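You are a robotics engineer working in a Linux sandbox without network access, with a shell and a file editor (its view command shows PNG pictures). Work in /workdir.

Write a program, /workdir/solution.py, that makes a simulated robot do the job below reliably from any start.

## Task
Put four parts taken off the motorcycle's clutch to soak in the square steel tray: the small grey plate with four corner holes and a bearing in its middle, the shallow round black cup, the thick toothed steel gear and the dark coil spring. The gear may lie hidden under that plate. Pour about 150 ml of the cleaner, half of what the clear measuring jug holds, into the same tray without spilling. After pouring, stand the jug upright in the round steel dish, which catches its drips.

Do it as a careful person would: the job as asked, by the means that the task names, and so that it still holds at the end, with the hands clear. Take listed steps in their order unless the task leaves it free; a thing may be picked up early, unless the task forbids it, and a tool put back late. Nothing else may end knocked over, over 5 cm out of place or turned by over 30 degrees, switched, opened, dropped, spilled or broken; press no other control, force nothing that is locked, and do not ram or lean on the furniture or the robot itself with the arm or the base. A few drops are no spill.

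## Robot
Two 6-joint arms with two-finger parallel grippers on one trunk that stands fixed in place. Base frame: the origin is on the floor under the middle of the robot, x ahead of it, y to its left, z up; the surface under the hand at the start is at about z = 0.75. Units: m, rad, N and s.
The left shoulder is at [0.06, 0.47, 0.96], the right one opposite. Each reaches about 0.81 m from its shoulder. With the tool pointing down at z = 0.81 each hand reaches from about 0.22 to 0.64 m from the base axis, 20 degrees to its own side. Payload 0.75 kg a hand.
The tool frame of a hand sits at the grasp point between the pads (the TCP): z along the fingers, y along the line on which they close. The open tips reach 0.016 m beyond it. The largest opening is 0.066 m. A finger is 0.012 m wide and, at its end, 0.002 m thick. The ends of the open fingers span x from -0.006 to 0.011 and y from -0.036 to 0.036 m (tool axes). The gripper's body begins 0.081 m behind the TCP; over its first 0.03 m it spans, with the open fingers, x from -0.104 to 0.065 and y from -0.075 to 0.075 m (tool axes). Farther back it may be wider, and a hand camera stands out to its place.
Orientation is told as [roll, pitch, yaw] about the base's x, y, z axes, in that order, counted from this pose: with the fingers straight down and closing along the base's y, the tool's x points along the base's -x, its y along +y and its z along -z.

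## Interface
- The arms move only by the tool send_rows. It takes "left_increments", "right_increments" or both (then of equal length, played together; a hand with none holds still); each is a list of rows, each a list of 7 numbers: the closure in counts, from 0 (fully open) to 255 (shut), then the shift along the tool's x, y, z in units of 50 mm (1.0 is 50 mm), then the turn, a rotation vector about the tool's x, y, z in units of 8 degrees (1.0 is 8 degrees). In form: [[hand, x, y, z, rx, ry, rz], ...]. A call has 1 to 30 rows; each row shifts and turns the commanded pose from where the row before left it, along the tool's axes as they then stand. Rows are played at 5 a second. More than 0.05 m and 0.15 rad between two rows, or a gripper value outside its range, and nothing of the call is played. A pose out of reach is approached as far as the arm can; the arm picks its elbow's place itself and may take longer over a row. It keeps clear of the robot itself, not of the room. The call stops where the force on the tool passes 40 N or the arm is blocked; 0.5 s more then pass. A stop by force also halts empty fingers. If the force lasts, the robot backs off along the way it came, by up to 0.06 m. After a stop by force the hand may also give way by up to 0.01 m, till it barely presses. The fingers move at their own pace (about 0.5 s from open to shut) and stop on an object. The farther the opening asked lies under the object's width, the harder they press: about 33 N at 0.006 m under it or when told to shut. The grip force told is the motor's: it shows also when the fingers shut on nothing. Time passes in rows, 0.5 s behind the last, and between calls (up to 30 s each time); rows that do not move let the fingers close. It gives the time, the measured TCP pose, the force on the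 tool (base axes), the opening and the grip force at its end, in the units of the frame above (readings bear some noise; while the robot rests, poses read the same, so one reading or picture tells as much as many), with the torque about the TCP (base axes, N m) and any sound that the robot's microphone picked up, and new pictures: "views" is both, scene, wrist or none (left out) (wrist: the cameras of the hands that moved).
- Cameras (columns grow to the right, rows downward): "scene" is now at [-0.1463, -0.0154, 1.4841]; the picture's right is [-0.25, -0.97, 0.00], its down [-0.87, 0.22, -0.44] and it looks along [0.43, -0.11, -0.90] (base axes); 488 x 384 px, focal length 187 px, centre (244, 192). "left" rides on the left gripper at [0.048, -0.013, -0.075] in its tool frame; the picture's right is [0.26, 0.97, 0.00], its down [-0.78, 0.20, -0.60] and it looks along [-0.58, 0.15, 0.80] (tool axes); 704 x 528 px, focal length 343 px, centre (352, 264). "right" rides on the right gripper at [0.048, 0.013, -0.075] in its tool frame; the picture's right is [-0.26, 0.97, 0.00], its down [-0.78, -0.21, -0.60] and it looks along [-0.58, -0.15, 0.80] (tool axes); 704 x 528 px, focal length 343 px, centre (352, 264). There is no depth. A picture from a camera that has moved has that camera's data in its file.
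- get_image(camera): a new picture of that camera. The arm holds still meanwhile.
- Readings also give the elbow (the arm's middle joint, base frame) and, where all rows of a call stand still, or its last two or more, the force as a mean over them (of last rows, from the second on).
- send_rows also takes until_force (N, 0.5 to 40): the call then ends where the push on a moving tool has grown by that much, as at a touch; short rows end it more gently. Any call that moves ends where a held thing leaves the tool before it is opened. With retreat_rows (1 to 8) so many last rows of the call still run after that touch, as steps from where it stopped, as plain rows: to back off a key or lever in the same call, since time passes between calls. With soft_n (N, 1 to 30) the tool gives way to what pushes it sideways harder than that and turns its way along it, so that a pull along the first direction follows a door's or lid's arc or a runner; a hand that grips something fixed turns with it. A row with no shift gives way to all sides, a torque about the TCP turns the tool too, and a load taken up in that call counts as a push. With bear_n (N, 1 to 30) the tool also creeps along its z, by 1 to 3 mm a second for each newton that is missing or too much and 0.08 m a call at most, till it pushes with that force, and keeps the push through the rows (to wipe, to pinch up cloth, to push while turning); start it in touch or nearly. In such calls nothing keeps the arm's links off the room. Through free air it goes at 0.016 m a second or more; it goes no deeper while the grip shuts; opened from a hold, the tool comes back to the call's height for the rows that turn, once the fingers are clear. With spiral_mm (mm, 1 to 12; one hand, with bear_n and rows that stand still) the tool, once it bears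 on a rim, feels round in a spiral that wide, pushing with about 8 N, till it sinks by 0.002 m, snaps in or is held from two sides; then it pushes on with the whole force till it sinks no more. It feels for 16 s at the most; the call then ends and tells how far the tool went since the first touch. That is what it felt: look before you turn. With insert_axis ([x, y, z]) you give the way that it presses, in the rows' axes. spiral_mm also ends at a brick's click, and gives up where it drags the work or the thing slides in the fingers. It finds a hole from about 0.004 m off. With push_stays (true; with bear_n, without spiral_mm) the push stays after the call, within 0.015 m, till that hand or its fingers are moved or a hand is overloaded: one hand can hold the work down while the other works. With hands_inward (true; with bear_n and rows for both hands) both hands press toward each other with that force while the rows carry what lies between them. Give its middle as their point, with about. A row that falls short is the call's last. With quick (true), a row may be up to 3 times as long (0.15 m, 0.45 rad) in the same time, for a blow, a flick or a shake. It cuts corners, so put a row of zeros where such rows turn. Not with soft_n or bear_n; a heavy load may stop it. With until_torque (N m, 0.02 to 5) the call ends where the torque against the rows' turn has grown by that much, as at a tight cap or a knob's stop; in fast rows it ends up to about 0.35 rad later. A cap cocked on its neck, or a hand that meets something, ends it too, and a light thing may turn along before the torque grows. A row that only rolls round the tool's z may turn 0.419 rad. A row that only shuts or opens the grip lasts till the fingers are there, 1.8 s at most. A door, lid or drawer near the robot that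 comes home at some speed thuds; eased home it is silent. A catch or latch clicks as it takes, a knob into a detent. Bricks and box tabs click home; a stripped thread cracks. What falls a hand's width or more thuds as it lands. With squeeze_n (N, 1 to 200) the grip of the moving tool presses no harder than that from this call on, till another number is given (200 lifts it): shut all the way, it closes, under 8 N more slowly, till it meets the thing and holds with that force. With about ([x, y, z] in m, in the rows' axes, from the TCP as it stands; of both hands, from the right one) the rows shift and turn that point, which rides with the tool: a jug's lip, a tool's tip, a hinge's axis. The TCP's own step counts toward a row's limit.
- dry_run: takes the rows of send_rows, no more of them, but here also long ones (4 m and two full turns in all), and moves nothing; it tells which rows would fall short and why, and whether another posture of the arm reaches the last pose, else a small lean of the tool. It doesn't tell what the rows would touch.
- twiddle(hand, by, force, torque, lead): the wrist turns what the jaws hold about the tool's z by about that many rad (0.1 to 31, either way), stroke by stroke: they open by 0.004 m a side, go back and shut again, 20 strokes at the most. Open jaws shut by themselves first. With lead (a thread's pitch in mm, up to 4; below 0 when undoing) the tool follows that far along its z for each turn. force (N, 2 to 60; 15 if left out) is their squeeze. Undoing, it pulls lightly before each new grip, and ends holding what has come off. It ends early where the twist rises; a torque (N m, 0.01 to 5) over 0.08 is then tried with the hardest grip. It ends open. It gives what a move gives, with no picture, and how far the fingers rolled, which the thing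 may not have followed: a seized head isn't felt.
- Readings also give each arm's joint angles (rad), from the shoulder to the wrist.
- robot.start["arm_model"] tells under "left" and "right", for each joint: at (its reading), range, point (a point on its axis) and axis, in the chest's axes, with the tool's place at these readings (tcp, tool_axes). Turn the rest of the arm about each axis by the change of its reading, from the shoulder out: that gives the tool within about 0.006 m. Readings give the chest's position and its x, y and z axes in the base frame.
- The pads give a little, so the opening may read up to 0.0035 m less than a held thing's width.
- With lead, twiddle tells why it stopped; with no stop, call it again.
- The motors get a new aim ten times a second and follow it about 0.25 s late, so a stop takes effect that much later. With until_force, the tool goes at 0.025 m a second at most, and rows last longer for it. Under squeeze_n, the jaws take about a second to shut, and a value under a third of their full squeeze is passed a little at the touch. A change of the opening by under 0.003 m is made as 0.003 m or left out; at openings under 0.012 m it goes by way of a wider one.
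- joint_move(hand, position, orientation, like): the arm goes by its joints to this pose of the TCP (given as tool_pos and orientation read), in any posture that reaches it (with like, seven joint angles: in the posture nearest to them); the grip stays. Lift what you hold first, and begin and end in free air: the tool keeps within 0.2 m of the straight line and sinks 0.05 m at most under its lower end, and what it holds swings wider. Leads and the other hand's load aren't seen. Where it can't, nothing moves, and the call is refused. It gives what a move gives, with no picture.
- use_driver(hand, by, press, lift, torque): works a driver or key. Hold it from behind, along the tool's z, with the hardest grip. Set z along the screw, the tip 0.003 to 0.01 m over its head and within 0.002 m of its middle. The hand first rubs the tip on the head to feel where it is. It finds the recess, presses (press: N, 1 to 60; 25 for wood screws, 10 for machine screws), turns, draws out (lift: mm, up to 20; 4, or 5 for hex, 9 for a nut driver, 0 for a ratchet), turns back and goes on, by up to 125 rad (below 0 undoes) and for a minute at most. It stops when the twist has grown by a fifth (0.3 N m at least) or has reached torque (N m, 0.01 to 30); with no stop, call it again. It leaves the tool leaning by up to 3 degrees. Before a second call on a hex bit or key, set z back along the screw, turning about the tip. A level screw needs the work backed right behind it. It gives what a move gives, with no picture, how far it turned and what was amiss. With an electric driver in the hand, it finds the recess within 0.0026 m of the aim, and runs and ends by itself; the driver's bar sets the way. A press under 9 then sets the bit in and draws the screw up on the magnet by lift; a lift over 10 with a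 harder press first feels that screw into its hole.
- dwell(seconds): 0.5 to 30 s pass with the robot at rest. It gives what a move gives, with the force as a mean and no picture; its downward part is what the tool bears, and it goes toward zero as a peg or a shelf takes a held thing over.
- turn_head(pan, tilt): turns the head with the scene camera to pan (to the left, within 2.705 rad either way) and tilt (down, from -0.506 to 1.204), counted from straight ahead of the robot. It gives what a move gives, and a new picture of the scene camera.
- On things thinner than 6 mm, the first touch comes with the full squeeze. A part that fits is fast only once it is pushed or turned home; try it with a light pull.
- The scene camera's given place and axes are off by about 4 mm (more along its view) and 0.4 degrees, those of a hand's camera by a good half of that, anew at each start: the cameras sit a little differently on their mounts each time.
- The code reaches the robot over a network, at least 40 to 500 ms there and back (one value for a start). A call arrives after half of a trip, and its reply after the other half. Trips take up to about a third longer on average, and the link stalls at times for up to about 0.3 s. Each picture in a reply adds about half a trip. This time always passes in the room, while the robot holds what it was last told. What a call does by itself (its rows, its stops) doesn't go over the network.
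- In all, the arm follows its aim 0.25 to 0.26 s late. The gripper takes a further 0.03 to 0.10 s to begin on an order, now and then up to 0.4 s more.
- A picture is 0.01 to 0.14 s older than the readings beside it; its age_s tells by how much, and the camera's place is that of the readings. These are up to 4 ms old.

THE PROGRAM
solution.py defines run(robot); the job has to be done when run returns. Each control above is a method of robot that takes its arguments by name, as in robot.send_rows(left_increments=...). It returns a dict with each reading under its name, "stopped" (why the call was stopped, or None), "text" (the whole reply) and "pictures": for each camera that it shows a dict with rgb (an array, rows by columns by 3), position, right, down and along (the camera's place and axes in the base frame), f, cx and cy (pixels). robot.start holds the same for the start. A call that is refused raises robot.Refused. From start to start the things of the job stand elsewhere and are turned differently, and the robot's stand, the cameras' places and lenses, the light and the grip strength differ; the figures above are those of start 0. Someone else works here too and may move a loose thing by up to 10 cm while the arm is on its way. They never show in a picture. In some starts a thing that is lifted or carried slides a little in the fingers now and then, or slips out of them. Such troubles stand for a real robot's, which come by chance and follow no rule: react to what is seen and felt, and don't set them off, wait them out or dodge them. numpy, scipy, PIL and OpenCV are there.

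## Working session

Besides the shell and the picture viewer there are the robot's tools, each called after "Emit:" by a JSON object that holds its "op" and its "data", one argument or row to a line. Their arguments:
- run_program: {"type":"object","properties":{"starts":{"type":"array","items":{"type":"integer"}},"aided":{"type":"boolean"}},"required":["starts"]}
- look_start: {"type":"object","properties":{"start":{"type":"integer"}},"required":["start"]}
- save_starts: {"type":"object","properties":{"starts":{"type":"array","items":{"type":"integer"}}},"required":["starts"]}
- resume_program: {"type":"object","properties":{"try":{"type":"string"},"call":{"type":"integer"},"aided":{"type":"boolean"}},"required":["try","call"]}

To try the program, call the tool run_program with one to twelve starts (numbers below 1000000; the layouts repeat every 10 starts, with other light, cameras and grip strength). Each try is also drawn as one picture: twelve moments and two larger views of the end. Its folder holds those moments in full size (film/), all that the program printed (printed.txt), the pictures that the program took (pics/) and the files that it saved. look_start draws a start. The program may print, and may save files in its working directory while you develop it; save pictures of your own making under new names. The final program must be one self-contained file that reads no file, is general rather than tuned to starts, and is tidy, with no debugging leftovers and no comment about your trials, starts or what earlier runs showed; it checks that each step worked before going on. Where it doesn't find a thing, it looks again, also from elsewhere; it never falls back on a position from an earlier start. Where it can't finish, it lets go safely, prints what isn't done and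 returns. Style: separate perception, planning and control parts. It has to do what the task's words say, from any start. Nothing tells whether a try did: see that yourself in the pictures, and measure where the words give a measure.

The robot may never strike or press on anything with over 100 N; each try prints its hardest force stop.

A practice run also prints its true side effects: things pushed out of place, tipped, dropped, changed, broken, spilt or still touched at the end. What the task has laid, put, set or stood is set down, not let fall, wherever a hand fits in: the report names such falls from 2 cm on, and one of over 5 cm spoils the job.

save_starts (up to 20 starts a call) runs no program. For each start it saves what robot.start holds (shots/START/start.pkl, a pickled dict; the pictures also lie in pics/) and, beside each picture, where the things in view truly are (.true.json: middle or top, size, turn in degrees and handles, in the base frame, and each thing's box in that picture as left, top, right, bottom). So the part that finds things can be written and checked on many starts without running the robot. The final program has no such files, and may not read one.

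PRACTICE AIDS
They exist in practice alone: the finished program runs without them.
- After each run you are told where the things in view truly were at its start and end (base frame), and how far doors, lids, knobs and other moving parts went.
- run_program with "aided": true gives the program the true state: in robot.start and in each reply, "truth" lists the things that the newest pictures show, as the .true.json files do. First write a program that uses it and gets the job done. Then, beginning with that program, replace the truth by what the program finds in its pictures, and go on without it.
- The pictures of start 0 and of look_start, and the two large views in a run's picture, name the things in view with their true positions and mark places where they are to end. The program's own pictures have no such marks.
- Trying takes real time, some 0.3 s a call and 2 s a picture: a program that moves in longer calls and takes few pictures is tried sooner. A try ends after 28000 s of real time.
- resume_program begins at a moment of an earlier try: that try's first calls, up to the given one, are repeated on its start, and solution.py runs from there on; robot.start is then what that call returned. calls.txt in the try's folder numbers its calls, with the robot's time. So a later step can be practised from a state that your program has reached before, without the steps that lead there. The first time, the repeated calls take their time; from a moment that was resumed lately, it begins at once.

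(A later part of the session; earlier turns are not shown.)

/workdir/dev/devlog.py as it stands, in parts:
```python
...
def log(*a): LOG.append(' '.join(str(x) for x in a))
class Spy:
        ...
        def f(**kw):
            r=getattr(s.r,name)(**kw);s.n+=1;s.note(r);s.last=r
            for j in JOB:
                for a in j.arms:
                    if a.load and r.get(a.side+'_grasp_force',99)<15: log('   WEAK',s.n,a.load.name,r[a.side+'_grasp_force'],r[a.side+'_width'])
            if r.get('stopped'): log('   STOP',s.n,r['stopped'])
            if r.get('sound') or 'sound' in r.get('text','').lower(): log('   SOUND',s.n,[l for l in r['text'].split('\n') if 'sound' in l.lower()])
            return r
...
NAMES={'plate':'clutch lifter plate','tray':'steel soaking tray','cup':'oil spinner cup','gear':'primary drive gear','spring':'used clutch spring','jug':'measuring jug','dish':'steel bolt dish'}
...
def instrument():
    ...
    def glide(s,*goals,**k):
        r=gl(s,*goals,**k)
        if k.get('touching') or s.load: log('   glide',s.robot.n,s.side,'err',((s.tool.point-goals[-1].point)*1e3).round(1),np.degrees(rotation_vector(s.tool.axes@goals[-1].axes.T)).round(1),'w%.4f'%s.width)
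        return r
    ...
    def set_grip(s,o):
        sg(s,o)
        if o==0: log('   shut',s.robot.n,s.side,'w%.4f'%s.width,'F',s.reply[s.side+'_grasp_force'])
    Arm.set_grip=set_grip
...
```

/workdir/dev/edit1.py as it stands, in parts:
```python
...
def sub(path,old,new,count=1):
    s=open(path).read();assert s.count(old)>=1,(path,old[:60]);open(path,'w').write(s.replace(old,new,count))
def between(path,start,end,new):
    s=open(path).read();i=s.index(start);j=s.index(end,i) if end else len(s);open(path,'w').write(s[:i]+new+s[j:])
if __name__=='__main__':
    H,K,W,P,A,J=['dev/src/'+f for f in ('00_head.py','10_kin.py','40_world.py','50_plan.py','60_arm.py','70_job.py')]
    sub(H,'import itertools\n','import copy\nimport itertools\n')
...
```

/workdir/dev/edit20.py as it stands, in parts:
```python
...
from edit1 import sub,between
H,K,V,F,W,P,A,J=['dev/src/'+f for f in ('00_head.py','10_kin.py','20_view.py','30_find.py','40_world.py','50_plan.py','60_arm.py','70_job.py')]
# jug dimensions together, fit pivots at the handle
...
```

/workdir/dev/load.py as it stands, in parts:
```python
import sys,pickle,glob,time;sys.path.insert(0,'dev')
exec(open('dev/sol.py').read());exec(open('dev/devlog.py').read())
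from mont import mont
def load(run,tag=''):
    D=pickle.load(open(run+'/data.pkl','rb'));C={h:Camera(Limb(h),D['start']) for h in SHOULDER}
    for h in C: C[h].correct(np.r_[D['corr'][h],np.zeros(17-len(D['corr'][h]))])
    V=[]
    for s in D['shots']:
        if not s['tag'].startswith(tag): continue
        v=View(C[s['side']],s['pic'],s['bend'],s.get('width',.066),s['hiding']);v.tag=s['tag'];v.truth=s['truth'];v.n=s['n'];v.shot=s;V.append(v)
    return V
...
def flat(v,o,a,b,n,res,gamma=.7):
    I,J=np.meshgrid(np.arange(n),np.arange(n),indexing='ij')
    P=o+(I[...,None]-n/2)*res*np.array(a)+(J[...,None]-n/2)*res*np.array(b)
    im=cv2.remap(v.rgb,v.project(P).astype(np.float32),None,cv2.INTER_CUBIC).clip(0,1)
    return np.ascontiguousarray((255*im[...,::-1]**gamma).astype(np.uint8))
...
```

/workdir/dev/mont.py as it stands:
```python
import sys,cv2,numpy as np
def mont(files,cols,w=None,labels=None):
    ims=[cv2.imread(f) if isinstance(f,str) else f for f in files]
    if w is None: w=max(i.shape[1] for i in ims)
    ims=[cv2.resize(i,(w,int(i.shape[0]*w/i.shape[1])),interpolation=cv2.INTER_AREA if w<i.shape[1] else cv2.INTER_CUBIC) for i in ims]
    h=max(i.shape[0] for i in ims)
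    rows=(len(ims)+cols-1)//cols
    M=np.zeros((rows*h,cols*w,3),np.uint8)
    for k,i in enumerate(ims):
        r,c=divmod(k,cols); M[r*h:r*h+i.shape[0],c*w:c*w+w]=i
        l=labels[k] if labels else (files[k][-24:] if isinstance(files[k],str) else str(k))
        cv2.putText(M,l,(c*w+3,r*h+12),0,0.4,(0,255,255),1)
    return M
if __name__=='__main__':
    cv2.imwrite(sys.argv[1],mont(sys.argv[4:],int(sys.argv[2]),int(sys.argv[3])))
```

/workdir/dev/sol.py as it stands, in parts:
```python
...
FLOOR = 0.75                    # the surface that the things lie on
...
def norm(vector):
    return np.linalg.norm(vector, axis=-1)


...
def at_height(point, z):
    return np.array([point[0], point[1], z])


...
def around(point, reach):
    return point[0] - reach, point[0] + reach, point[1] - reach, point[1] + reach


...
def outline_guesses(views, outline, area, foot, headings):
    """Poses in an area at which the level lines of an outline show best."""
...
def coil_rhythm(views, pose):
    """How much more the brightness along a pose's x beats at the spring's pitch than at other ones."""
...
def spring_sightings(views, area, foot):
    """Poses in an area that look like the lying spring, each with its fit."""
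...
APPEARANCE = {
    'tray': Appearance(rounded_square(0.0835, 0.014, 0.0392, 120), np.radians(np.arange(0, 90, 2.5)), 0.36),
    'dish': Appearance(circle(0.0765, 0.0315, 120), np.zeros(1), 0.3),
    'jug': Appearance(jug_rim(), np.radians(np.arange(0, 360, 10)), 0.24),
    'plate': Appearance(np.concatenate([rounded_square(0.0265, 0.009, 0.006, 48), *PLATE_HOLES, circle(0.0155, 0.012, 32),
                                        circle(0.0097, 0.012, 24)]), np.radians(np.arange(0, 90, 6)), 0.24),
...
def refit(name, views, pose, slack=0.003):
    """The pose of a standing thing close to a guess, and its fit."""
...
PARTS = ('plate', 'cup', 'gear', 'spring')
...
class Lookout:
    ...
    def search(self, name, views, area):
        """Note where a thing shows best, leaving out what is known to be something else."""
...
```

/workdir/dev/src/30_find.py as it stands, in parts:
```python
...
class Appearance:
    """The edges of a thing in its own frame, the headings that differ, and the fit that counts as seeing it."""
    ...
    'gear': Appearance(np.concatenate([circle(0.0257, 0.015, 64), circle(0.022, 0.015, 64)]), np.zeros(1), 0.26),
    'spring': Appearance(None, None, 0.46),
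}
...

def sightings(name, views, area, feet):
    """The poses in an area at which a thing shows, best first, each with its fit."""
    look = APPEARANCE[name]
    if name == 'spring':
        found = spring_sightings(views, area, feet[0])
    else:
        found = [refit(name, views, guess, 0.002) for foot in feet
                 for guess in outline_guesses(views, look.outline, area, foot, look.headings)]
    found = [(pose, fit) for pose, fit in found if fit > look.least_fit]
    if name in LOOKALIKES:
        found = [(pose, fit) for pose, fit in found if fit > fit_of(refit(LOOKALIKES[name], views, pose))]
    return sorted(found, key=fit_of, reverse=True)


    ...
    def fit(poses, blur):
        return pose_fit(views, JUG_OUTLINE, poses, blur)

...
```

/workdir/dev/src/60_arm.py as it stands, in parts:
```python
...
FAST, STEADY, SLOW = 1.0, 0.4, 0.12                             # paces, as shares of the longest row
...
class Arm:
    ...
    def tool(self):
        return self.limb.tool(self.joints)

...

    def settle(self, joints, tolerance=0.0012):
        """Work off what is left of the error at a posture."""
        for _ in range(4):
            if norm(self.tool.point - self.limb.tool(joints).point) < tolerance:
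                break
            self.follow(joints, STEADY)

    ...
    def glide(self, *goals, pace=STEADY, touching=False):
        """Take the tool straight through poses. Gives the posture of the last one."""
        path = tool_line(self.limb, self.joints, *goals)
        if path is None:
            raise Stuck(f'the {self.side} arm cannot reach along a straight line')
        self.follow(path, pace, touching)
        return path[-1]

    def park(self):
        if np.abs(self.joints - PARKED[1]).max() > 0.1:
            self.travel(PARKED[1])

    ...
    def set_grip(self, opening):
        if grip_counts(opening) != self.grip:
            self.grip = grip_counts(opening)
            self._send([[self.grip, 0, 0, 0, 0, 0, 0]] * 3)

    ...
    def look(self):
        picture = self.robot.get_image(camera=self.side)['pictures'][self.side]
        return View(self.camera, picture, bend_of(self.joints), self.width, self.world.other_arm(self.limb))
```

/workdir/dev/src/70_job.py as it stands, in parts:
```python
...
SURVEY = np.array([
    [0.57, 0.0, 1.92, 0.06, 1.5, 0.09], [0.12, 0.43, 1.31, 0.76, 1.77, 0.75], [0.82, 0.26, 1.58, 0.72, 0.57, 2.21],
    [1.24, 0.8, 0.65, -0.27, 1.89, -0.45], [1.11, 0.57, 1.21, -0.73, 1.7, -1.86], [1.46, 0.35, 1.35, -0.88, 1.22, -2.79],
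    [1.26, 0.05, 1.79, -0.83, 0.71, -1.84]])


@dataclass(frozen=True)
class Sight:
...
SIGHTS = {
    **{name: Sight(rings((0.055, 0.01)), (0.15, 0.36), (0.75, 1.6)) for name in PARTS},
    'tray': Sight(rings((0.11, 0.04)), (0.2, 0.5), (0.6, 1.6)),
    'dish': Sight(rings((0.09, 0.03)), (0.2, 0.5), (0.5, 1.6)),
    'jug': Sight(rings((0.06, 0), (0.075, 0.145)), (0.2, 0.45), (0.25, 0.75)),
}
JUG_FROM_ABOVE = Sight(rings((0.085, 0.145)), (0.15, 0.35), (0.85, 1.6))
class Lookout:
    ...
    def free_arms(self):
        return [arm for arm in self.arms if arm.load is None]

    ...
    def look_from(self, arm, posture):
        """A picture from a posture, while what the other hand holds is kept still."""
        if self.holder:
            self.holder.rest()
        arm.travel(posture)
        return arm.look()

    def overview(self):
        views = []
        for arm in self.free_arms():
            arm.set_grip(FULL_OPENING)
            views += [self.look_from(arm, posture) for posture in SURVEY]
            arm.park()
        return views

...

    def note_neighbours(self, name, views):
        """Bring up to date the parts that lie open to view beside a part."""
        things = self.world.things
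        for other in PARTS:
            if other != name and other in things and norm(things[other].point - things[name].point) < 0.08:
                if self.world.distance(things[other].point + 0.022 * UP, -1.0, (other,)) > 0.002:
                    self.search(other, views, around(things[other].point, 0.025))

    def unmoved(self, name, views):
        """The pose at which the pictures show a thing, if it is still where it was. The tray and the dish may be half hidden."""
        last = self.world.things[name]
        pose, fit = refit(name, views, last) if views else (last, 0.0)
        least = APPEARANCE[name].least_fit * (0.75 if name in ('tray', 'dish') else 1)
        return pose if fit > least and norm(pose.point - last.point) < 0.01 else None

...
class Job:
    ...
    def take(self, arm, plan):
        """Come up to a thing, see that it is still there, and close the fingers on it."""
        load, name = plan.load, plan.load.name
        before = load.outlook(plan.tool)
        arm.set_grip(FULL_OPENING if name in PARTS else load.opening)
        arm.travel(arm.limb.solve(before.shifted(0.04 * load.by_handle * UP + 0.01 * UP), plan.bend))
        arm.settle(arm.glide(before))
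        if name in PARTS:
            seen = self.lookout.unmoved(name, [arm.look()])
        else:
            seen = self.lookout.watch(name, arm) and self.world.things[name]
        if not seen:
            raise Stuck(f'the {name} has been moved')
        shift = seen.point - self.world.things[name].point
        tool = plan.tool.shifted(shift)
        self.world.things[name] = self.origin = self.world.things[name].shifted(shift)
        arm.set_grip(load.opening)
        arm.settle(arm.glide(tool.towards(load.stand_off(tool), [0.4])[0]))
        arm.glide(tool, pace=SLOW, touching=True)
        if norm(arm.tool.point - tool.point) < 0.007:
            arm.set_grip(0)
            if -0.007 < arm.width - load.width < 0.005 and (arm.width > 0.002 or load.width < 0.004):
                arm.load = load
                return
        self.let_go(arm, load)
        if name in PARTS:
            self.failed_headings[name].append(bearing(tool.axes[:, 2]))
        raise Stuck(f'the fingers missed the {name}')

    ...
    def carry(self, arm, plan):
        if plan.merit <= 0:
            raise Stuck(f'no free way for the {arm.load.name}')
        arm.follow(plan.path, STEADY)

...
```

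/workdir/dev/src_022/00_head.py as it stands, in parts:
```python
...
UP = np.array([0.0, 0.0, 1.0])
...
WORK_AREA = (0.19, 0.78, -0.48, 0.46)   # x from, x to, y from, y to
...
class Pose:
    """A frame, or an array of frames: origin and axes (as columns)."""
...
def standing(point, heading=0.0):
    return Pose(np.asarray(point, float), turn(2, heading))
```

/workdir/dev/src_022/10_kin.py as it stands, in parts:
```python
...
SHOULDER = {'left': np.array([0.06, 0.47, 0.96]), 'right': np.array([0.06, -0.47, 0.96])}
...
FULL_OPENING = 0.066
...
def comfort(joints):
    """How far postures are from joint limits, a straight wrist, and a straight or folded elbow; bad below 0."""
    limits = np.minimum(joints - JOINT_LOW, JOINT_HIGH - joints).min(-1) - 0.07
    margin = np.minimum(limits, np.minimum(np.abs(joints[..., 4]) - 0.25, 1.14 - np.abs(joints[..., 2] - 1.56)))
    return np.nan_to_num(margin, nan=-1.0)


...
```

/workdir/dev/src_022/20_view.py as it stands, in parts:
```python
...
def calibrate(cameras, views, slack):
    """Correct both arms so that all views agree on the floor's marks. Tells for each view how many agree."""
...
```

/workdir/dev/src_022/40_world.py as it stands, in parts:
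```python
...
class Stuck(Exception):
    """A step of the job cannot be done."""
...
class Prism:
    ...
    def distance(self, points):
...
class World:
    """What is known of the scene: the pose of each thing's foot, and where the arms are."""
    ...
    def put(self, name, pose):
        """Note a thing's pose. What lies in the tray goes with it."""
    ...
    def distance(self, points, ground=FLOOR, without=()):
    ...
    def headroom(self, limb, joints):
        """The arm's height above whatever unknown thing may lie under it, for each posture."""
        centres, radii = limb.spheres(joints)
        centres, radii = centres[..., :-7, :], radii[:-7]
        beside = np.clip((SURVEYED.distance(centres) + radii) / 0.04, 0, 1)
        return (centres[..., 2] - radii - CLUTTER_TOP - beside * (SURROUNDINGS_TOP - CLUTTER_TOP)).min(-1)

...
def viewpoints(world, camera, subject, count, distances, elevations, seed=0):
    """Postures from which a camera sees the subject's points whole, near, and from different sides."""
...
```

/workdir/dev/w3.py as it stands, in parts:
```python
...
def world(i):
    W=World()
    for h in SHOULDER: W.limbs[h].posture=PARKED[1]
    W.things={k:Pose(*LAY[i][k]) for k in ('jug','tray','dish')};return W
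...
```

View /workdir/out/a.png

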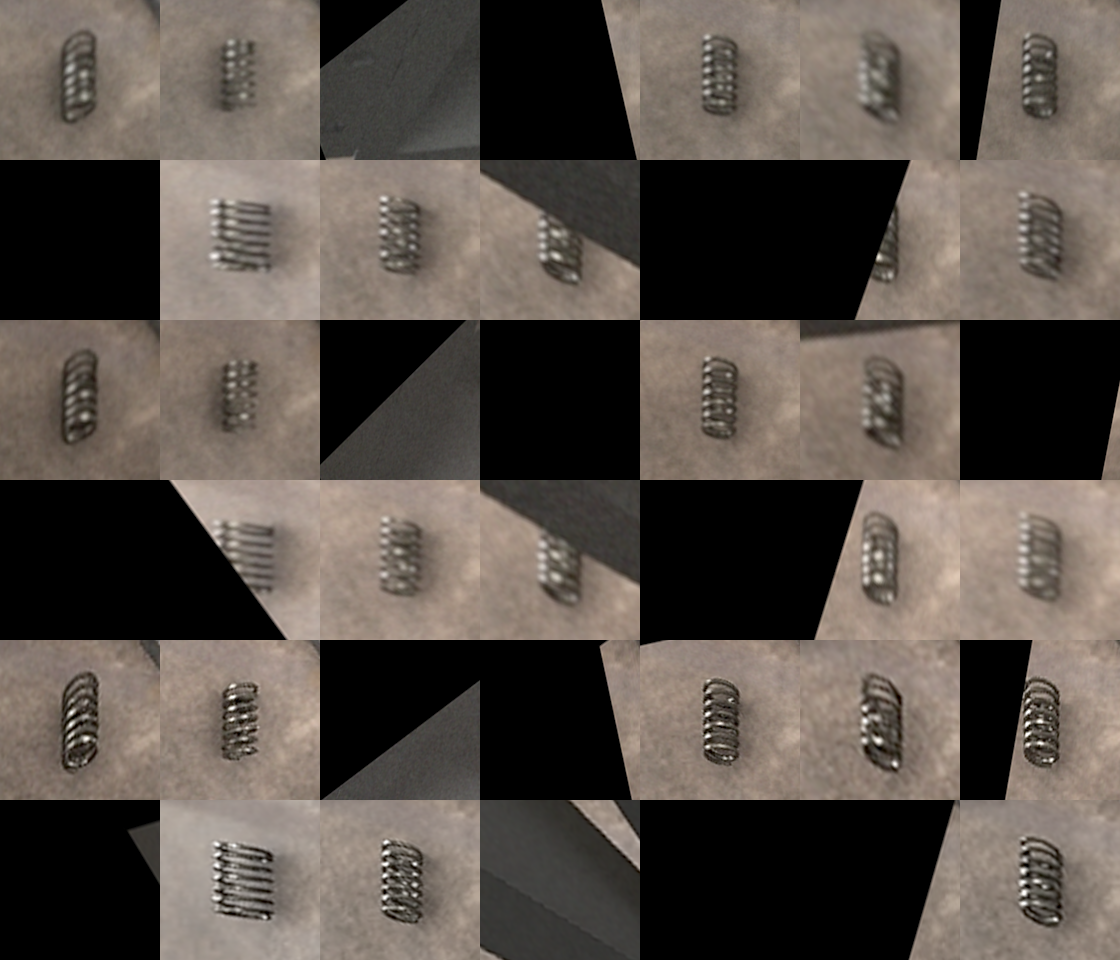

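```bash
cd /workdir; for r in runs/022_* runs/027_*; do echo -n "${r: -2} "; for n in tray dish jug plate cup gear spring; do echo -n "$n:"; grep -E "sightings $n " $r/log.txt | head -3 | sed -E 's/.*= *//; s/\[[^]]*\] y[-0-9]* t[0-9.]* f0?//g; s/\([0-9]+s\)//; s/ //g; s/;.*//' | tr '\n' ',' ; echo -n ' '; done; echo; done
cat > dev/w10.py <<'EOF'
exec(open('dev/load.py').read())
for r in sys.argv[1:]:
    V=load('runs/'+r,'locate');G=[]
    for v in V:
        if G and G[-1][-1].tag==v.tag and len(G[-1])<3: G[-1].append(v)
        else: G.append([v])
    T=[];Fa=[]
    for vs in G:
        name=vs[0].tag.split(':')[1]
        if name not in PARTS: continue
        t=vs[-1].truth.get('used clutch spring',{}).get('centre');c=vs[0].shot['things'][name][0]
        for p,s in spring_sightings(vs,around(c,.13),FLOOR):
            rh=6*coil_rhythm(vs,p)
            if t and norm(p.point[:2]-t[:2])<.025:
                if name=='spring': T.append((s,rh))
            else: Fa.append((s,rh,name,p.point[:2].round(2)))
    Fa.sort(key=lambda f:-f[0])
    print(r[-2:],'true',' '.join('%.2f/%.2f'%t for t in T),'false',' '.join('%.2f/%.2f %s %s'%f for f in Fa[:3]),'maxrh %.2f'%max(f[1] for f in Fa))
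EOF
(timeout 550 python3 -u dev/w10.py 022_start31 022_start32 022_start35 022_start36 027_start40 > /tmp/a.txt 2>&1 & timeout 550 python3 -u dev/w10.py 027_start43 027_start44 027_start47 027_start48 027_start49 > /tmp/b.txt 2>&1; wait); cat /tmp/a.txt /tmp/b.txt
```

```text
31 tray:.59,.52,.56, dish:.48,.54, jug:.49,.40,.45, plate:.34,.44,.47, cup:.39,.33,.28, gear:.50,.49,.47, spring:.66,.72,.77, 
32 tray:.58,.54,.56, dish:.48,.53,.52, jug:.50,.44,.43, plate:.35,.45,.48, cup:.40,.33,.41, gear:.49,.52,.45, spring:.60,.68,.70, 
35 tray:.59,.53,.56, dish:.50,.54,.54, jug:.50,.43,.43, plate:.33,.42,.44, cup:.39,.36,.42, gear:.49,.44,.49, spring:.52,.75,.74, 
36 tray:.59,.55, dish:.47,.54, jug:.49,.44,.46, plate:.32,.45,.47, cup:.39,.32,.42, gear:.47,.50,.45, spring:.66,.71,.82, 
40 tray:.58,.54,.53, dish:.48,.54, jug:.48,.43,.39, plate:.32,.43,.42, cup:.37,.31,.36, gear:.51,.45,.48, spring:.82,.71,.76, 
43 tray:.59,.52,.50, dish:.48,.54, jug:.47,.46,.40, plate:.33,.47,.45, cup:.38,,.42, gear:.51,.45,.47, spring:.72,.78,1.04, 
44 tray:.59,.54,.53, dish:.50,.56, jug:.46,.38,.38, plate:.34,.43,.48, cup:.39,.36,.38, gear:.53,.46,.51, spring:.62,.62,.87, 
47 tray:.56,.52,.54, dish:.48,.55, jug:.48,.38,.43, plate:.28,.43,.47, cup:.37,.34,, gear:.48,.51,.48, spring:,.47,.73, 
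48 tray:.60,.54,.54, dish:.50,.55, jug:.46,.39,.38, plate:.34,.46,.35, cup:.39,.33,.30, gear:.53,.53,.51, spring:,,, 
49 tray:.58,.50,.49, dish:.48,.54, jug:.47,.41,.42, plate:.32,.40,.45, cup:.38,.37,.40, gear:.49,.46,.51, spring:,,, 
31 true 0.72/0.14 0.77/0.19 false 0.51/0.17 spring [0.43 0.1 ] 0.45/0.09 spring [0.43 0.16] 0.44/0.01 spring [0.38 0.13] maxrh 0.17
32 true 0.68/0.14 0.70/0.09 false 0.52/0.17 cup [0.58 0.09] 0.46/0.06 cup [0.31 0.2 ] 0.41/0.06 spring [0.31 0.22] maxrh 0.17
35 true 0.75/0.16 0.74/0.13 false 0.40/0.08 spring [0.33 0.29] 0.39/0.08 cup [0.35 0.29] 0.37/-0.07 gear [0.64 0.06] maxrh 0.08
36 true 0.71/0.14 0.82/0.16 false 0.42/-0.01 gear [0.69 0.06] 0.42/-0.00 cup [0.67 0.05] 0.41/0.06 plate [0.29 0.2 ] maxrh 0.09
40 true 0.71/0.13 0.76/0.12 false 0.42/0.10 gear [0.4  0.17] 0.40/0.04 plate [0.37 0.17] 0.40/0.06 spring [0.4  0.17] maxrh 0.10
43 true 0.78/0.16 1.04/0.33 false 0.45/0.00 cup [0.67 0.07] 0.44/0.09 spring [0.3 0.2] 0.44/0.11 spring [0.37 0.23] maxrh 0.11
44 true 0.62/0.09 0.87/0.19 false 0.41/0.02 spring [0.35 0.04] 0.39/0.08 gear [0.33 0.08] 0.38/0.06 spring [0.64 0.08] maxrh 0.08
47 true 0.73/0.20 0.73/0.14 false 0.44/0.08 gear [0.36 0.09] 0.41/-0.02 gear [0.69 0.06] 0.41/0.00 plate [0.69 0.06] maxrh 0.08
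48 true  false 0.41/-0.03 gear [0.64 0.05] 0.40/0.07 cup [0.3  0.12] 0.40/0.05 gear [0.26 0.13] maxrh 0.07
49 true 0.72/0.19 0.82/0.21 false 0.50/0.10 gear [0.28 0.17] 0.46/-0.00 cup [0.64 0.05] 0.42/0.06 spring [0.32 0.26] maxrh 0.10
```

```bash
cd /workdir; for n in tray dish jug plate cup gear spring; do echo -n "$n: "; cat runs/022_*/log.txt runs/027_*/log.txt | grep "unmoved $n " | sed -E 's/.* f(0|1)?(\.[0-9]+).*/\1\2/' | sort | head -12 | tr '\n' ' '; echo; done
cat > dev/w11.py <<'EOF'
exec(open('dev/load.py').read())
ims=[]
for r in sys.argv[1:]:
    V=load('runs/'+r,'locate:cup');o=[]
    for k in range(0,len(V),3):
        vs=V[k:k+3];c=vs[0].shot['things']['cup'][0];t=np.array(vs[-1].truth[NAMES['cup']]['centre'])
        f=[refit('cup',vs,g,.002) for foot in (FLOOR+.002,FLOOR+.017) for g in outline_guesses(vs,APPEARANCE['cup'].outline,around(c,.13),foot,[0])]
        tr=[q for q in f if norm(q[0].point[:2]-t[:2])<.022];fa=[q for q in f if norm(q[0].point[:2]-t[:2])>.022]
        b=max(tr,key=fit_of,default=None);w=max(fa,key=fit_of)
        o.append('T %.2f/%.2f z%.3f F %.2f/%.2f'%((b[1],refit('gear',vs,b[0])[1],b[0].point[2],w[1],refit('gear',vs,w[0])[1]) if b else (0,0,0,w[1],0)))
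        if not b or b[1]<.3: ims+=[flat(v,at_height(b[0].point if b else t,.767),(-1,0,0),(0,-1,0),200,.0005) for v in vs]
    print(r[-2:],' | '.join(o))
cv2.imwrite('out/c%s.png'%sys.argv[1][-2:],mont(ims,6,200,['']*len(ims)))
EOF
(timeout 550 python3 -u dev/w11.py 022_start31 022_start32 022_start35 022_start36 027_start40 > /tmp/a.txt 2>&1 & timeout 550 python3 -u dev/w11.py 027_start43 027_start44 027_start47 027_start48 027_start49 > /tmp/b.txt 2>&1; wait); cat /tmp/a.txt /tmp/b.txt
```

```text
tray: 0.07 0.07 0.10 0.27 0.38 0.38 0.40 0.40 0.41 0.41 0.41 0.41 
dish: 0.29 0.29 0.30 0.30 0.31 0.31 0.32 0.32 0.33 0.33 0.33 0.33 
jug: 0.29 0.29 0.32 0.32 0.33 0.33 0.34 0.34 0.35 0.35 0.36 0.36 
plate: 0.33 0.33 0.35 0.36 0.36 0.37 0.38 0.38 0.39 0.39 0.39 0.40 
cup: 0.29 0.29 0.30 0.31 0.31 0.31 0.31 0.32 0.33 0.34 0.37 0.37 
gear: 0.40 0.40 0.41 0.42 0.42 0.44 0.44 0.45 0.46 0.46 0.46 0.47 
spring: 0.60 0.65 0.66 0.68 0.69 0.70 0.71 0.72 0.72 0.73 0.74 0.75 
31 T 0.44/0.37 z0.753 F 0.31/0.50 | T 0.39/0.29 z0.754 F 0.22/0.22
32 T 0.41/0.35 z0.753 F 0.35/0.49 | T 0.42/0.33 z0.754 F 0.27/0.28
35 T 0.42/0.35 z0.752 F 0.35/0.49 | T 0.42/0.33 z0.753 F 0.23/0.18
36 T 0.42/0.37 z0.752 F 0.34/0.47 | T 0.42/0.30 z0.754 F 0.28/0.25
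40 T 0.36/0.29 z0.753 F 0.36/0.51 | T 0.39/0.31 z0.753 F 0.20/0.23
Traceback (most recent call last):
  File "/workdir/dev/w11.py", line 13, in <module>
    cv2.imwrite('out/c%s.png'%sys.argv[1][-2:],mont(ims,6,200,['']*len(ims)))
                                               ~~~~^^^^^^^^^^^^^^^^^^^^^^^^^
  File "/workdir/dev/mont.py", line 6, in mont
    h=max(i.shape[0] for i in ims)
ValueError: max() iterable argument is empty
43 T 0.42/0.35 z0.752 F 0.37/0.51 | T 0.39/0.33 z0.753 F 0.19/0.15
44 T 0.38/0.30 z0.753 F 0.40/0.52 | T 0.46/0.37 z0.753 F 0.25/0.25
47 T 0.35/0.31 z0.751 F 0.40/0.48 | T 0.42/0.33 z0.752 F 0.24/0.23
48 T 0.42/0.38 z0.752 F 0.38/0.53 | T 0.41/0.31 z0.753 F 0.22/0.25
49 T 0.40/0.36 z0.752 F 0.38/0.49 | T 0.42/0.34 z0.753 F 0.25/0.24
Traceback (most recent call last):
  File "/workdir/dev/w11.py", line 13, in <module>
    cv2.imwrite('out/c%s.png'%sys.argv[1][-2:],mont(ims,6,200,['']*len(ims)))
                                               ~~~~^^^^^^^^^^^^^^^^^^^^^^^^^
  File "/workdir/dev/mont.py", line 6, in mont
    h=max(i.shape[0] for i in ims)
ValueError: max() iterable argument is empty
```

View /workdir/out/c43.png

```text
The path /workdir/out/c43.png does not exist. Please provide a valid path.
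```

```bash
cd /workdir; dev/lg 027_start47 'soak plate' '.' 24; echo; dev/lg 027_start48 'soak plate' 'take|shut|seat|FREE|STOP|lift|carry|WEAK|SOUND' 18; for r in 40 43 44 47 48 49; do echo -n "$r: "; grep -E "jug_contents|tipped|slid|pour_portion" runs/027_start$r/log.txt | sed -E 's/.*jug_contents.*= *([0-9]+|None).*/\1/; s/.*tipped.* t([0-9.]+) true ([0-9.a-zA-Z]+).*/[t\1]/; s/.*slid.*= *(\w+).*/slid:\1/; s/.*pour_portion.*/P/' | tr '\n' ' '; echo; done; cat runs/027_start4*/log.txt | grep -cE "SOUND|STOP"
```

```text
> 36 76s soak plate
> 36 76s locate plate
   42 sightings plate V14+3 = [0.6375 0.0718 0.7664] y23 t0.0 f0.43  
   42 sightings cup V14+3 = [0.5906 0.0503 0.7505] y0 t0.0 f0.34  
   42 plan_pick plate = Plan(0.17 [0.636 0.072 0.791] h-22 l0.66)  
   42 plan_place  = Plan(0.92 [0.42  0.148 0.779] h53 l0.64)  
> 42 118s take left Plan(0.17 [0.636 0.072 0.791] h-22 l0.66)
   unmoved plate V17+1 f0.39 [0.6 0.3 0. ]
   glide 55 left err [ 2.3 -2.1  3. ] [-0.1 -0.3 -0.3] w0.0510
   ~FREE clutch lifter plate @55-56 [0.632, 0.066, 0.774] -> [0.62, 0.071, 0.774] y -108.0 t 0 [[0.64, 0.07, 0.8], [0.34, -0.37, 1.11]]
   shut 56 left w0.0000 F 26.5
   glide 58 left err [-0.6  2.2 -6.2] [0.6 0.5 0.2] w0.0510
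> 59 150s soak plate
> 59 150s locate plate
   66 sightings plate V18+3 = [0.6258 0.0766 0.7669] y27 t0.0 f0.47  
   66 sightings cup V18+3 =   
   66 plan_pick plate = Plan(0.18 [0.625 0.077 0.792] h-48 l0.58)  
   66 plan_place  = Plan(0.96 [0.358 0.07  0.779] h-106 l0.58)  
> 66 161s take left Plan(0.18 [0.625 0.077 0.792] h-48 l0.58)
   unmoved plate V21+1 f0.45 [-0.7  1.1  0. ]
   glide 80 left err [ 1.9 -1.4  3.3] [ 0.  -0.5  0. ] w0.0510
   shut 81 left w0.0292 F 32.6
> 81 184s lift left 0.804
   ~seat plate 82 [10. -9. 19.] t 0 w0.0292

> 42 122s take left Plan(0.34 [0.582 0.063 0.793] h-17 l0.46)
   shut 56 left w0.0306 F 32.8
> 56 147s lift left 0.804
   ~seat plate 57 [ 8.  3. 16.] t 0 w0.0306
> 58 151s carry left Plan(0.98 )
   ~seat plate 59 [11. -2. 65.] t 13 w0.0000
   STOP 59 stopped in row 11 (left hand): the held thing left the tool; the commanded pose is now the measured one
> 73 180s take left Plan(0.63 [0.531 0.082 0.787] h-54 l0.34)
   shut 84 left w0.0306 F 32.9
> 84 204s lift left 0.804
   ~seat plate 85 [10.  2. 15.] t 12 w0.0305
> 85 207s carry left Plan(0.98 )
> 107 259s take left Plan(0.69 [0.536 0.041 0.774] h-10 l0.42)
   shut 121 left w0.0542 F 33.3
> 121 285s lift left 0.804
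   ~seat cup 122 [ 6.  2. 14.] t 0 w0.0542
> 122 288s carry left Plan(0.99 )
> 144 332s take left Plan(0.80 [0.589 0.077 0.775] h-30 l0.46)
40: 307 297 296 292 P [t64.4] 249 249 slid:False P [t70.2] 156 151 151 
43: 305 295 289 291 P [t64.9] 245 246 slid:True P [t64.8] 221 209 213 slid:False P [t68.7] 147 147 147 
44: 309 295 292 P [t64.3] 220 218 slid:False P [t68.5] 157 150 153 145 
47: 296 300 300 294 P [t64.8] 217 215 slid:False P [t69.1] 155 151 145 
48: 306 304 294 290 P [t64.7] 206 208 slid:False P [t67.8] 154 152 147 
49: 311 305 302 P [t63.9] 230 230 slid:False P [t68.0] 161 159 168 
1
```

```bash
cd /workdir; cat > dev/w12.py <<'EOF'
import re,sys,glob
for r in sys.argv[1:]:
    L=open(r+'/log.txt').read().split('\n');o=[];name=''
    for i,l in enumerate(L):
        m=re.match(r'> .* soak (\w+)',l)
        if m: name=m[1]
        if 'bring_jug' in l: break
        m=re.match(r'> .* take .* l([0-9.]+)',l)
        if m: lean=m[1]
        if 'shut' in l:
            g=[x for x in L[i-4:i] if 'glide' in x][-1];s=[x for x in L[i:i+4] if '~seat' in x]
            o.append('%s l%s e%s w%s s%s'%(name[0],lean[1:],re.sub(r' +',' ',re.search(r'\[[^]]*\]',g)[0]),l.split('w0.0')[1][:3],re.sub(r'[ .]+',' ',re.search(r'\[[^]]*\]',s[0])[0]) if s else ''))
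    print(r[-2:],' | '.join(o))
EOF
python3 dev/w12.py runs/022_* runs/027_*
```

```text
31 p l.50 e[-1.4 -0.1 -2. ] w308 s[ 4 -7 17 ] | p l.38 e[ 0.1 -0.6 1.5] w304 s[10 -6 17 ] | c l.42 e[-2.7 0.5 -3.3] w540 s[-1 -6 13 ] | g l.50 e[ 0.1 0.5 -2. ] w574 s[ 2 -5 14 ] | s l.10 e[-1.2 -0.2 0.9] w167 s[9 6 9 ]
32 p l.50 e[ 1.1 -2.4 0.2] w299 s[20 3 12 ] | c l.46 e[-0.5 2. -2.7] w543 s[10 4 8 ] | g l.50 e[0.7 1.1 0.3] w570 s[15 3 8 ] | s l.10 e[-1.4 0.8 -2.2] w169 s[-1 -6 8 ]
35 p l.42 e[-1.4 1.2 -2.2] w302 s[ 6 -4 16 ] | c l.34 e[ 2.3 -3. 4.4] w540 s[ 9 -3 16 ] | g l.38 e[ 1.7 -0.3 2.8] w574 s[ 7 -4 16 ] | s l.10 e[-0.8 -0.3 -0.7] w168 s[ 6 3 10 ]
36 p l.70 e[-1. -0.3 -1.8] w304 s[ 7 -1 15 ] | c l.70 e[ 1.4 -1.6 2.5] w542 s[ 8 -2 14 ] | g l.74 e[2.5 0.4 3.9] w569 s[10 -2 14 ] | s l.10 e[-0.5 -0.7 0.6] w168 s[ 4 -2 11 ]
40 p l.70 e[ 0.3 -0.5 1.6] w298 s[13 2 16 ] | c l.66 e[-1. 0.5 -1.8] w542 s[ 3 2 13 ] | g l.74 e[-1.3 -2.6 1.2] w573 s[ 7 2 12 ] | s l.10 e[-3.3 2.1 -3.8] w167 s[-0 2 7 ]
43 p l.66 e[-1.1 -0.4 0.4] w309 s[ 5 -4 21 ] | c l.66 e[-2. 0.4 -3.4] w542 s[-2 -5 15 ] | g l.70 e[ 3. -2.3 4.3] w567 s[ 6 -3 16 ] | s l.10 e[-0.8 0.7 0.4] w168 s[-2 -5 11 ]
44 p l.66 e[-1.5 -1.5 -0.2] w296 s[10 -3 15 ] | c l.74 e[ 0.1 -0. -0.9] w543 s[ 7 -2 12 ] | g l.70 e[ 0.7 1.1 -0.3] w566 s[ 7 -3 10 ] | s l.10 e[-0.7 -0.5 0.9] w167 s[ 8 -2 9 ]
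47 p l.66 e[ 2.3 -2.1 3. ] w000 s | p l.58 e[ 1.9 -1.4 3.3] w292 s[10 -9 19 ] | c l.62 e[-0.8 1.9 -1.3] w541 s[ 8 -7 9 ] | g l.66 e[ 2.8 -2.6 2. ] w561 s[12 -9 11 ] | s l.10 e[-0.6 -1.6 0.3] w167 s[10 -7 11 ]
48 p l.46 e[-0.2 1.3 -0.8] w306 s[ 8 3 16 ] | p l.34 e[ 0.3 -0.8 1. ] w306 s[10 2 15 ] | c l.42 e[ 0.5 -0.7 2.4] w542 s[ 6 2 14 ] | g l.46 e[-1.5 0.4 -2.9] w572 s[ 5 2 10 ]
49 p l.54 e[-2.9 0.6 -2. ] w311 s[16 8 9 ] | c l.50 e[ 0.3 -1.7 1.7] w543 s[17 8 8 ] | g l.54 e[-0.1 -1.2 -0.4] w575 s[19 7 6 ] | s l.10 e[-2.9 0.6 -1.8] w170 s[ -3 -12 9 ]
```

```bash
cd /workdir; cat > dev/edit21.py <<'EOF'
import sys;sys.path.insert(0,'dev')
from edit1 import sub,between
H,K,V,F,W,P,A,J=['dev/src/'+f for f in ('00_head.py','10_kin.py','20_view.py','30_find.py','40_world.py','50_plan.py','60_arm.py','70_job.py')]
sub(F,"Appearance(None, None, 0.46)","Appearance(None, None, 0.55)")
sub(F,'''def sightings(name, views, area, feet):
    """The poses in an area at which a thing shows, best first, each with its fit."""''','''def sightings(name, views, area, feet, share):
    """The poses in an area at which a thing shows with a share of its least fit, best first, each with its fit."""''')
sub(F,"if fit > look.least_fit]","if fit > share * look.least_fit]")
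sub(A,'''    def settle(self, joints, tolerance=0.0012):
        """Work off what is left of the error at a posture."""
        for _ in range(4):''','''    def settle(self, joints, tolerance=0.0012, tries=4):
        """Work off what is left of the error at a posture."""
        for _ in range(tries):''')
between(J,"    def overview(self):","    def note_neighbours",'''    def overview(self, swing=0.0):
        """Pictures of the whole work area, with the arms swung aside by an angle."""
        views = []
        for arm in self.free_arms():
            arm.set_grip(FULL_OPENING)
            views += [self.look_from(arm, posture) for posture in SURVEY + [swing, 0, 0, 0, 0, 0]]
            arm.park()
        return views

    def survey(self):
        """Calibrate the arms and note where all things seem to be."""
        views = []
        for swing in SWINGS:
            views += self.overview(swing)
            if np.median(calibrate([arm.camera for arm in self.arms], views, 0.09)) > 50:
                break
        for name in ('tray', 'dish', 'jug', 'plate', 'cup', 'spring'):
            self.search(name, views, WORK_AREA, FAINT)
        plate = self.world.things.get('plate')
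        if plate is not None and plate.point[2] > FLOOR + 0.011:
            self.world.things['gear'] = standing(plate.point - 0.015 * UP)
        else:
            self.search('gear', views, WORK_AREA, FAINT)

    def leads(self, name, views, area, share):
        """The poses at which a thing shows, best first, leaving out what is known to be something else."""
        feet = (FLOOR + 0.002, FLOOR + 0.017) if name in ('plate', 'cup', 'gear') else (FLOOR,)
        return [pose for pose, _ in sightings(name, views, area, feet, share)
                if name not in PARTS or self.world.distance(pose.point + 0.007 * UP, -1.0, (name,)) > 0.002]

    def search(self, name, views, area, share=1.0):
        """Note where a thing shows best. Tells whether it does."""
        leads = self.leads(name, views, area, share) if views else []
        if leads:
            self.world.put(name, leads[0])
        return bool(leads)

    def close_views(self, name, sight, count, seed=0):
        """Pictures of a thing from several sides, taken one by one by the nearest free hand."""
        pose = self.world.things[name]
        arm = min(self.free_arms(), key=lambda free: norm(pose.point - free.limb.base.point))
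        for other in self.free_arms():
            if other is not arm:
                other.park()
        arm.set_grip(FULL_OPENING)
        for posture in viewpoints(self.world, arm.camera, pose.carry(sight.subject), count, sight.distances, sight.elevations, seed):
            yield self.look_from(arm, posture)

    def locate(self, name):
        """Find a thing from close by: where it was last seen, or else where an overview hints at it. Gives the pictures of it."""
        leads = last_seen = [self.world.things[name]] if name in self.world.things else []
        for seed, swing in enumerate(SWINGS):
            if seed:
                leads = self.leads(name, self.overview(swing), WORK_AREA, FAINT)[:3] + last_seen
            for lead in leads:
                views = self.confirm(name, lead, seed)
                if views:
                    return views
        if name in PARTS:
            self.world.things.pop(name, None)
        raise Stuck(f'the {name} is not to be seen')

    def confirm(self, name, lead, seed):
        """Close pictures that show a thing about a lead, with the thing in their middle; or None."""
        self.world.put(name, lead)
        for _ in range(2):
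            aim = self.world.things[name].point
            views = list(self.close_views(name, SIGHTS[name], 3, seed))
            if name == 'jug':
                views += self.close_views(name, JUG_FROM_ABOVE, 2, seed)
            if not self.search(name, views, around(aim, 0.13)):
                break
            if norm(self.world.things[name].point - aim) < 0.025:
                return views
        return None

''')
sub(J,'''    [1.26, 0.05, 1.79, -0.83, 0.71, -1.84]])
''','''    [1.26, 0.05, 1.79, -0.83, 0.71, -1.84]])
SWINGS = (0.0, -0.1, 0.1)       # by which the first and later overviews are turned aside
FAINT = 0.6                     # the share of a thing's least fit that earns a closer look
''')
sub(J,'''"""The pose at which the pictures show a thing, if it is still where it was. The tray and the dish may be half hidden."""''','''"""The pose at which the pictures show a thing, half hidden as it may be, if it is still where it was."""''')
sub(J,'''        least = APPEARANCE[name].least_fit * (0.75 if name in ('tray', 'dish') else 1)
        return pose if fit > least and''','''        return pose if fit > 0.8 * APPEARANCE[name].least_fit and''')
sub(J,'''        arm.glide(tool, pace=SLOW, touching=True)
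        if norm(arm.tool.point - tool.point) < 0.007:
''','''        there = arm.glide(tool, pace=SLOW, touching=True)
        if norm(arm.tool.point - tool.point) < 0.007:
            arm.settle(there, 0.0016, tries=3)
''')
sub('dev/devlog.py',"log('   shut',s.robot.n,s.side,","log('   shut',s.robot.n,s.side,'e',((s.tool.point-s.goal)*1e3).round(1),")
sub('dev/devlog.py',"r=gl(s,*goals,**k)\n","r=gl(s,*goals,**k);s.goal=goals[-1].point\n")
EOF
python3 dev/edit21.py; dev/build.sh dev/devlog.py dev/x2.py; cat > dev/w13.py <<'EOF'
exec(open('dev/load.py').read())
w=World()
for sw in SWINGS:
    for h in SHOULDER:
        l=w.limbs[h];J=SURVEY+[sw,0,0,0,0,0];print(sw,h,w.headroom(l,J).round(3),comfort(J).round(2),l.tool(J).point[:,2].min().round(3))
for r in sys.argv[1:]:
    V=load('runs/'+r,'take');o=[]
    first=V[0].shot['things']
    for v in V:
        pl=Pose(*v.shot['things']['plate']);cu=Pose(*v.shot['things']['cup'])
        if norm(pl.point-first['plate'][0])>.1: o.append('p%.2f'%refit('plate',[v],Pose(*first['plate']))[1])
        if norm(cu.point-first['cup'][0])>.1: o.append('c%.2f'%refit('cup',[v],Pose(*first['cup']))[1])
    print(r,o)
EOF
timeout 300 python3 dev/w13.py 027_start40 027_start44 027_start49
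```

```text
0.0 left [0.154 0.105 0.206 0.157 0.154 0.225 0.229] [0.63 0.36 0.32 0.23 0.43 0.19 0.46] 0.965
0.0 right [0.154 0.105 0.206 0.157 0.154 0.225 0.229] [0.63 0.36 0.32 0.23 0.43 0.19 0.46] 0.965
-0.1 left [0.154 0.078 0.206 0.157 0.154 0.225 0.229] [0.63 0.36 0.32 0.23 0.43 0.19 0.46] 0.965
-0.1 right [0.154 0.078 0.206 0.157 0.154 0.225 0.229] [0.63 0.36 0.32 0.23 0.43 0.19 0.46] 0.965
0.1 left [0.154 0.204 0.206 0.157 0.154 0.225 0.229] [0.63 0.36 0.32 0.23 0.43 0.19 0.46] 0.965
0.1 right [0.154 0.204 0.206 0.157 0.154 0.225 0.229] [0.63 0.36 0.32 0.23 0.43 0.19 0.46] 0.965
027_start40 ['p0.11', 'p0.10', 'c0.13', 'p0.08', 'c0.00']
027_start44 ['p0.09', 'p0.11', 'c0.16', 'p0.00', 'c0.10']
027_start49 ['p0.14', 'p0.10', 'c0.14', 'p0.08', 'c0.09']
```

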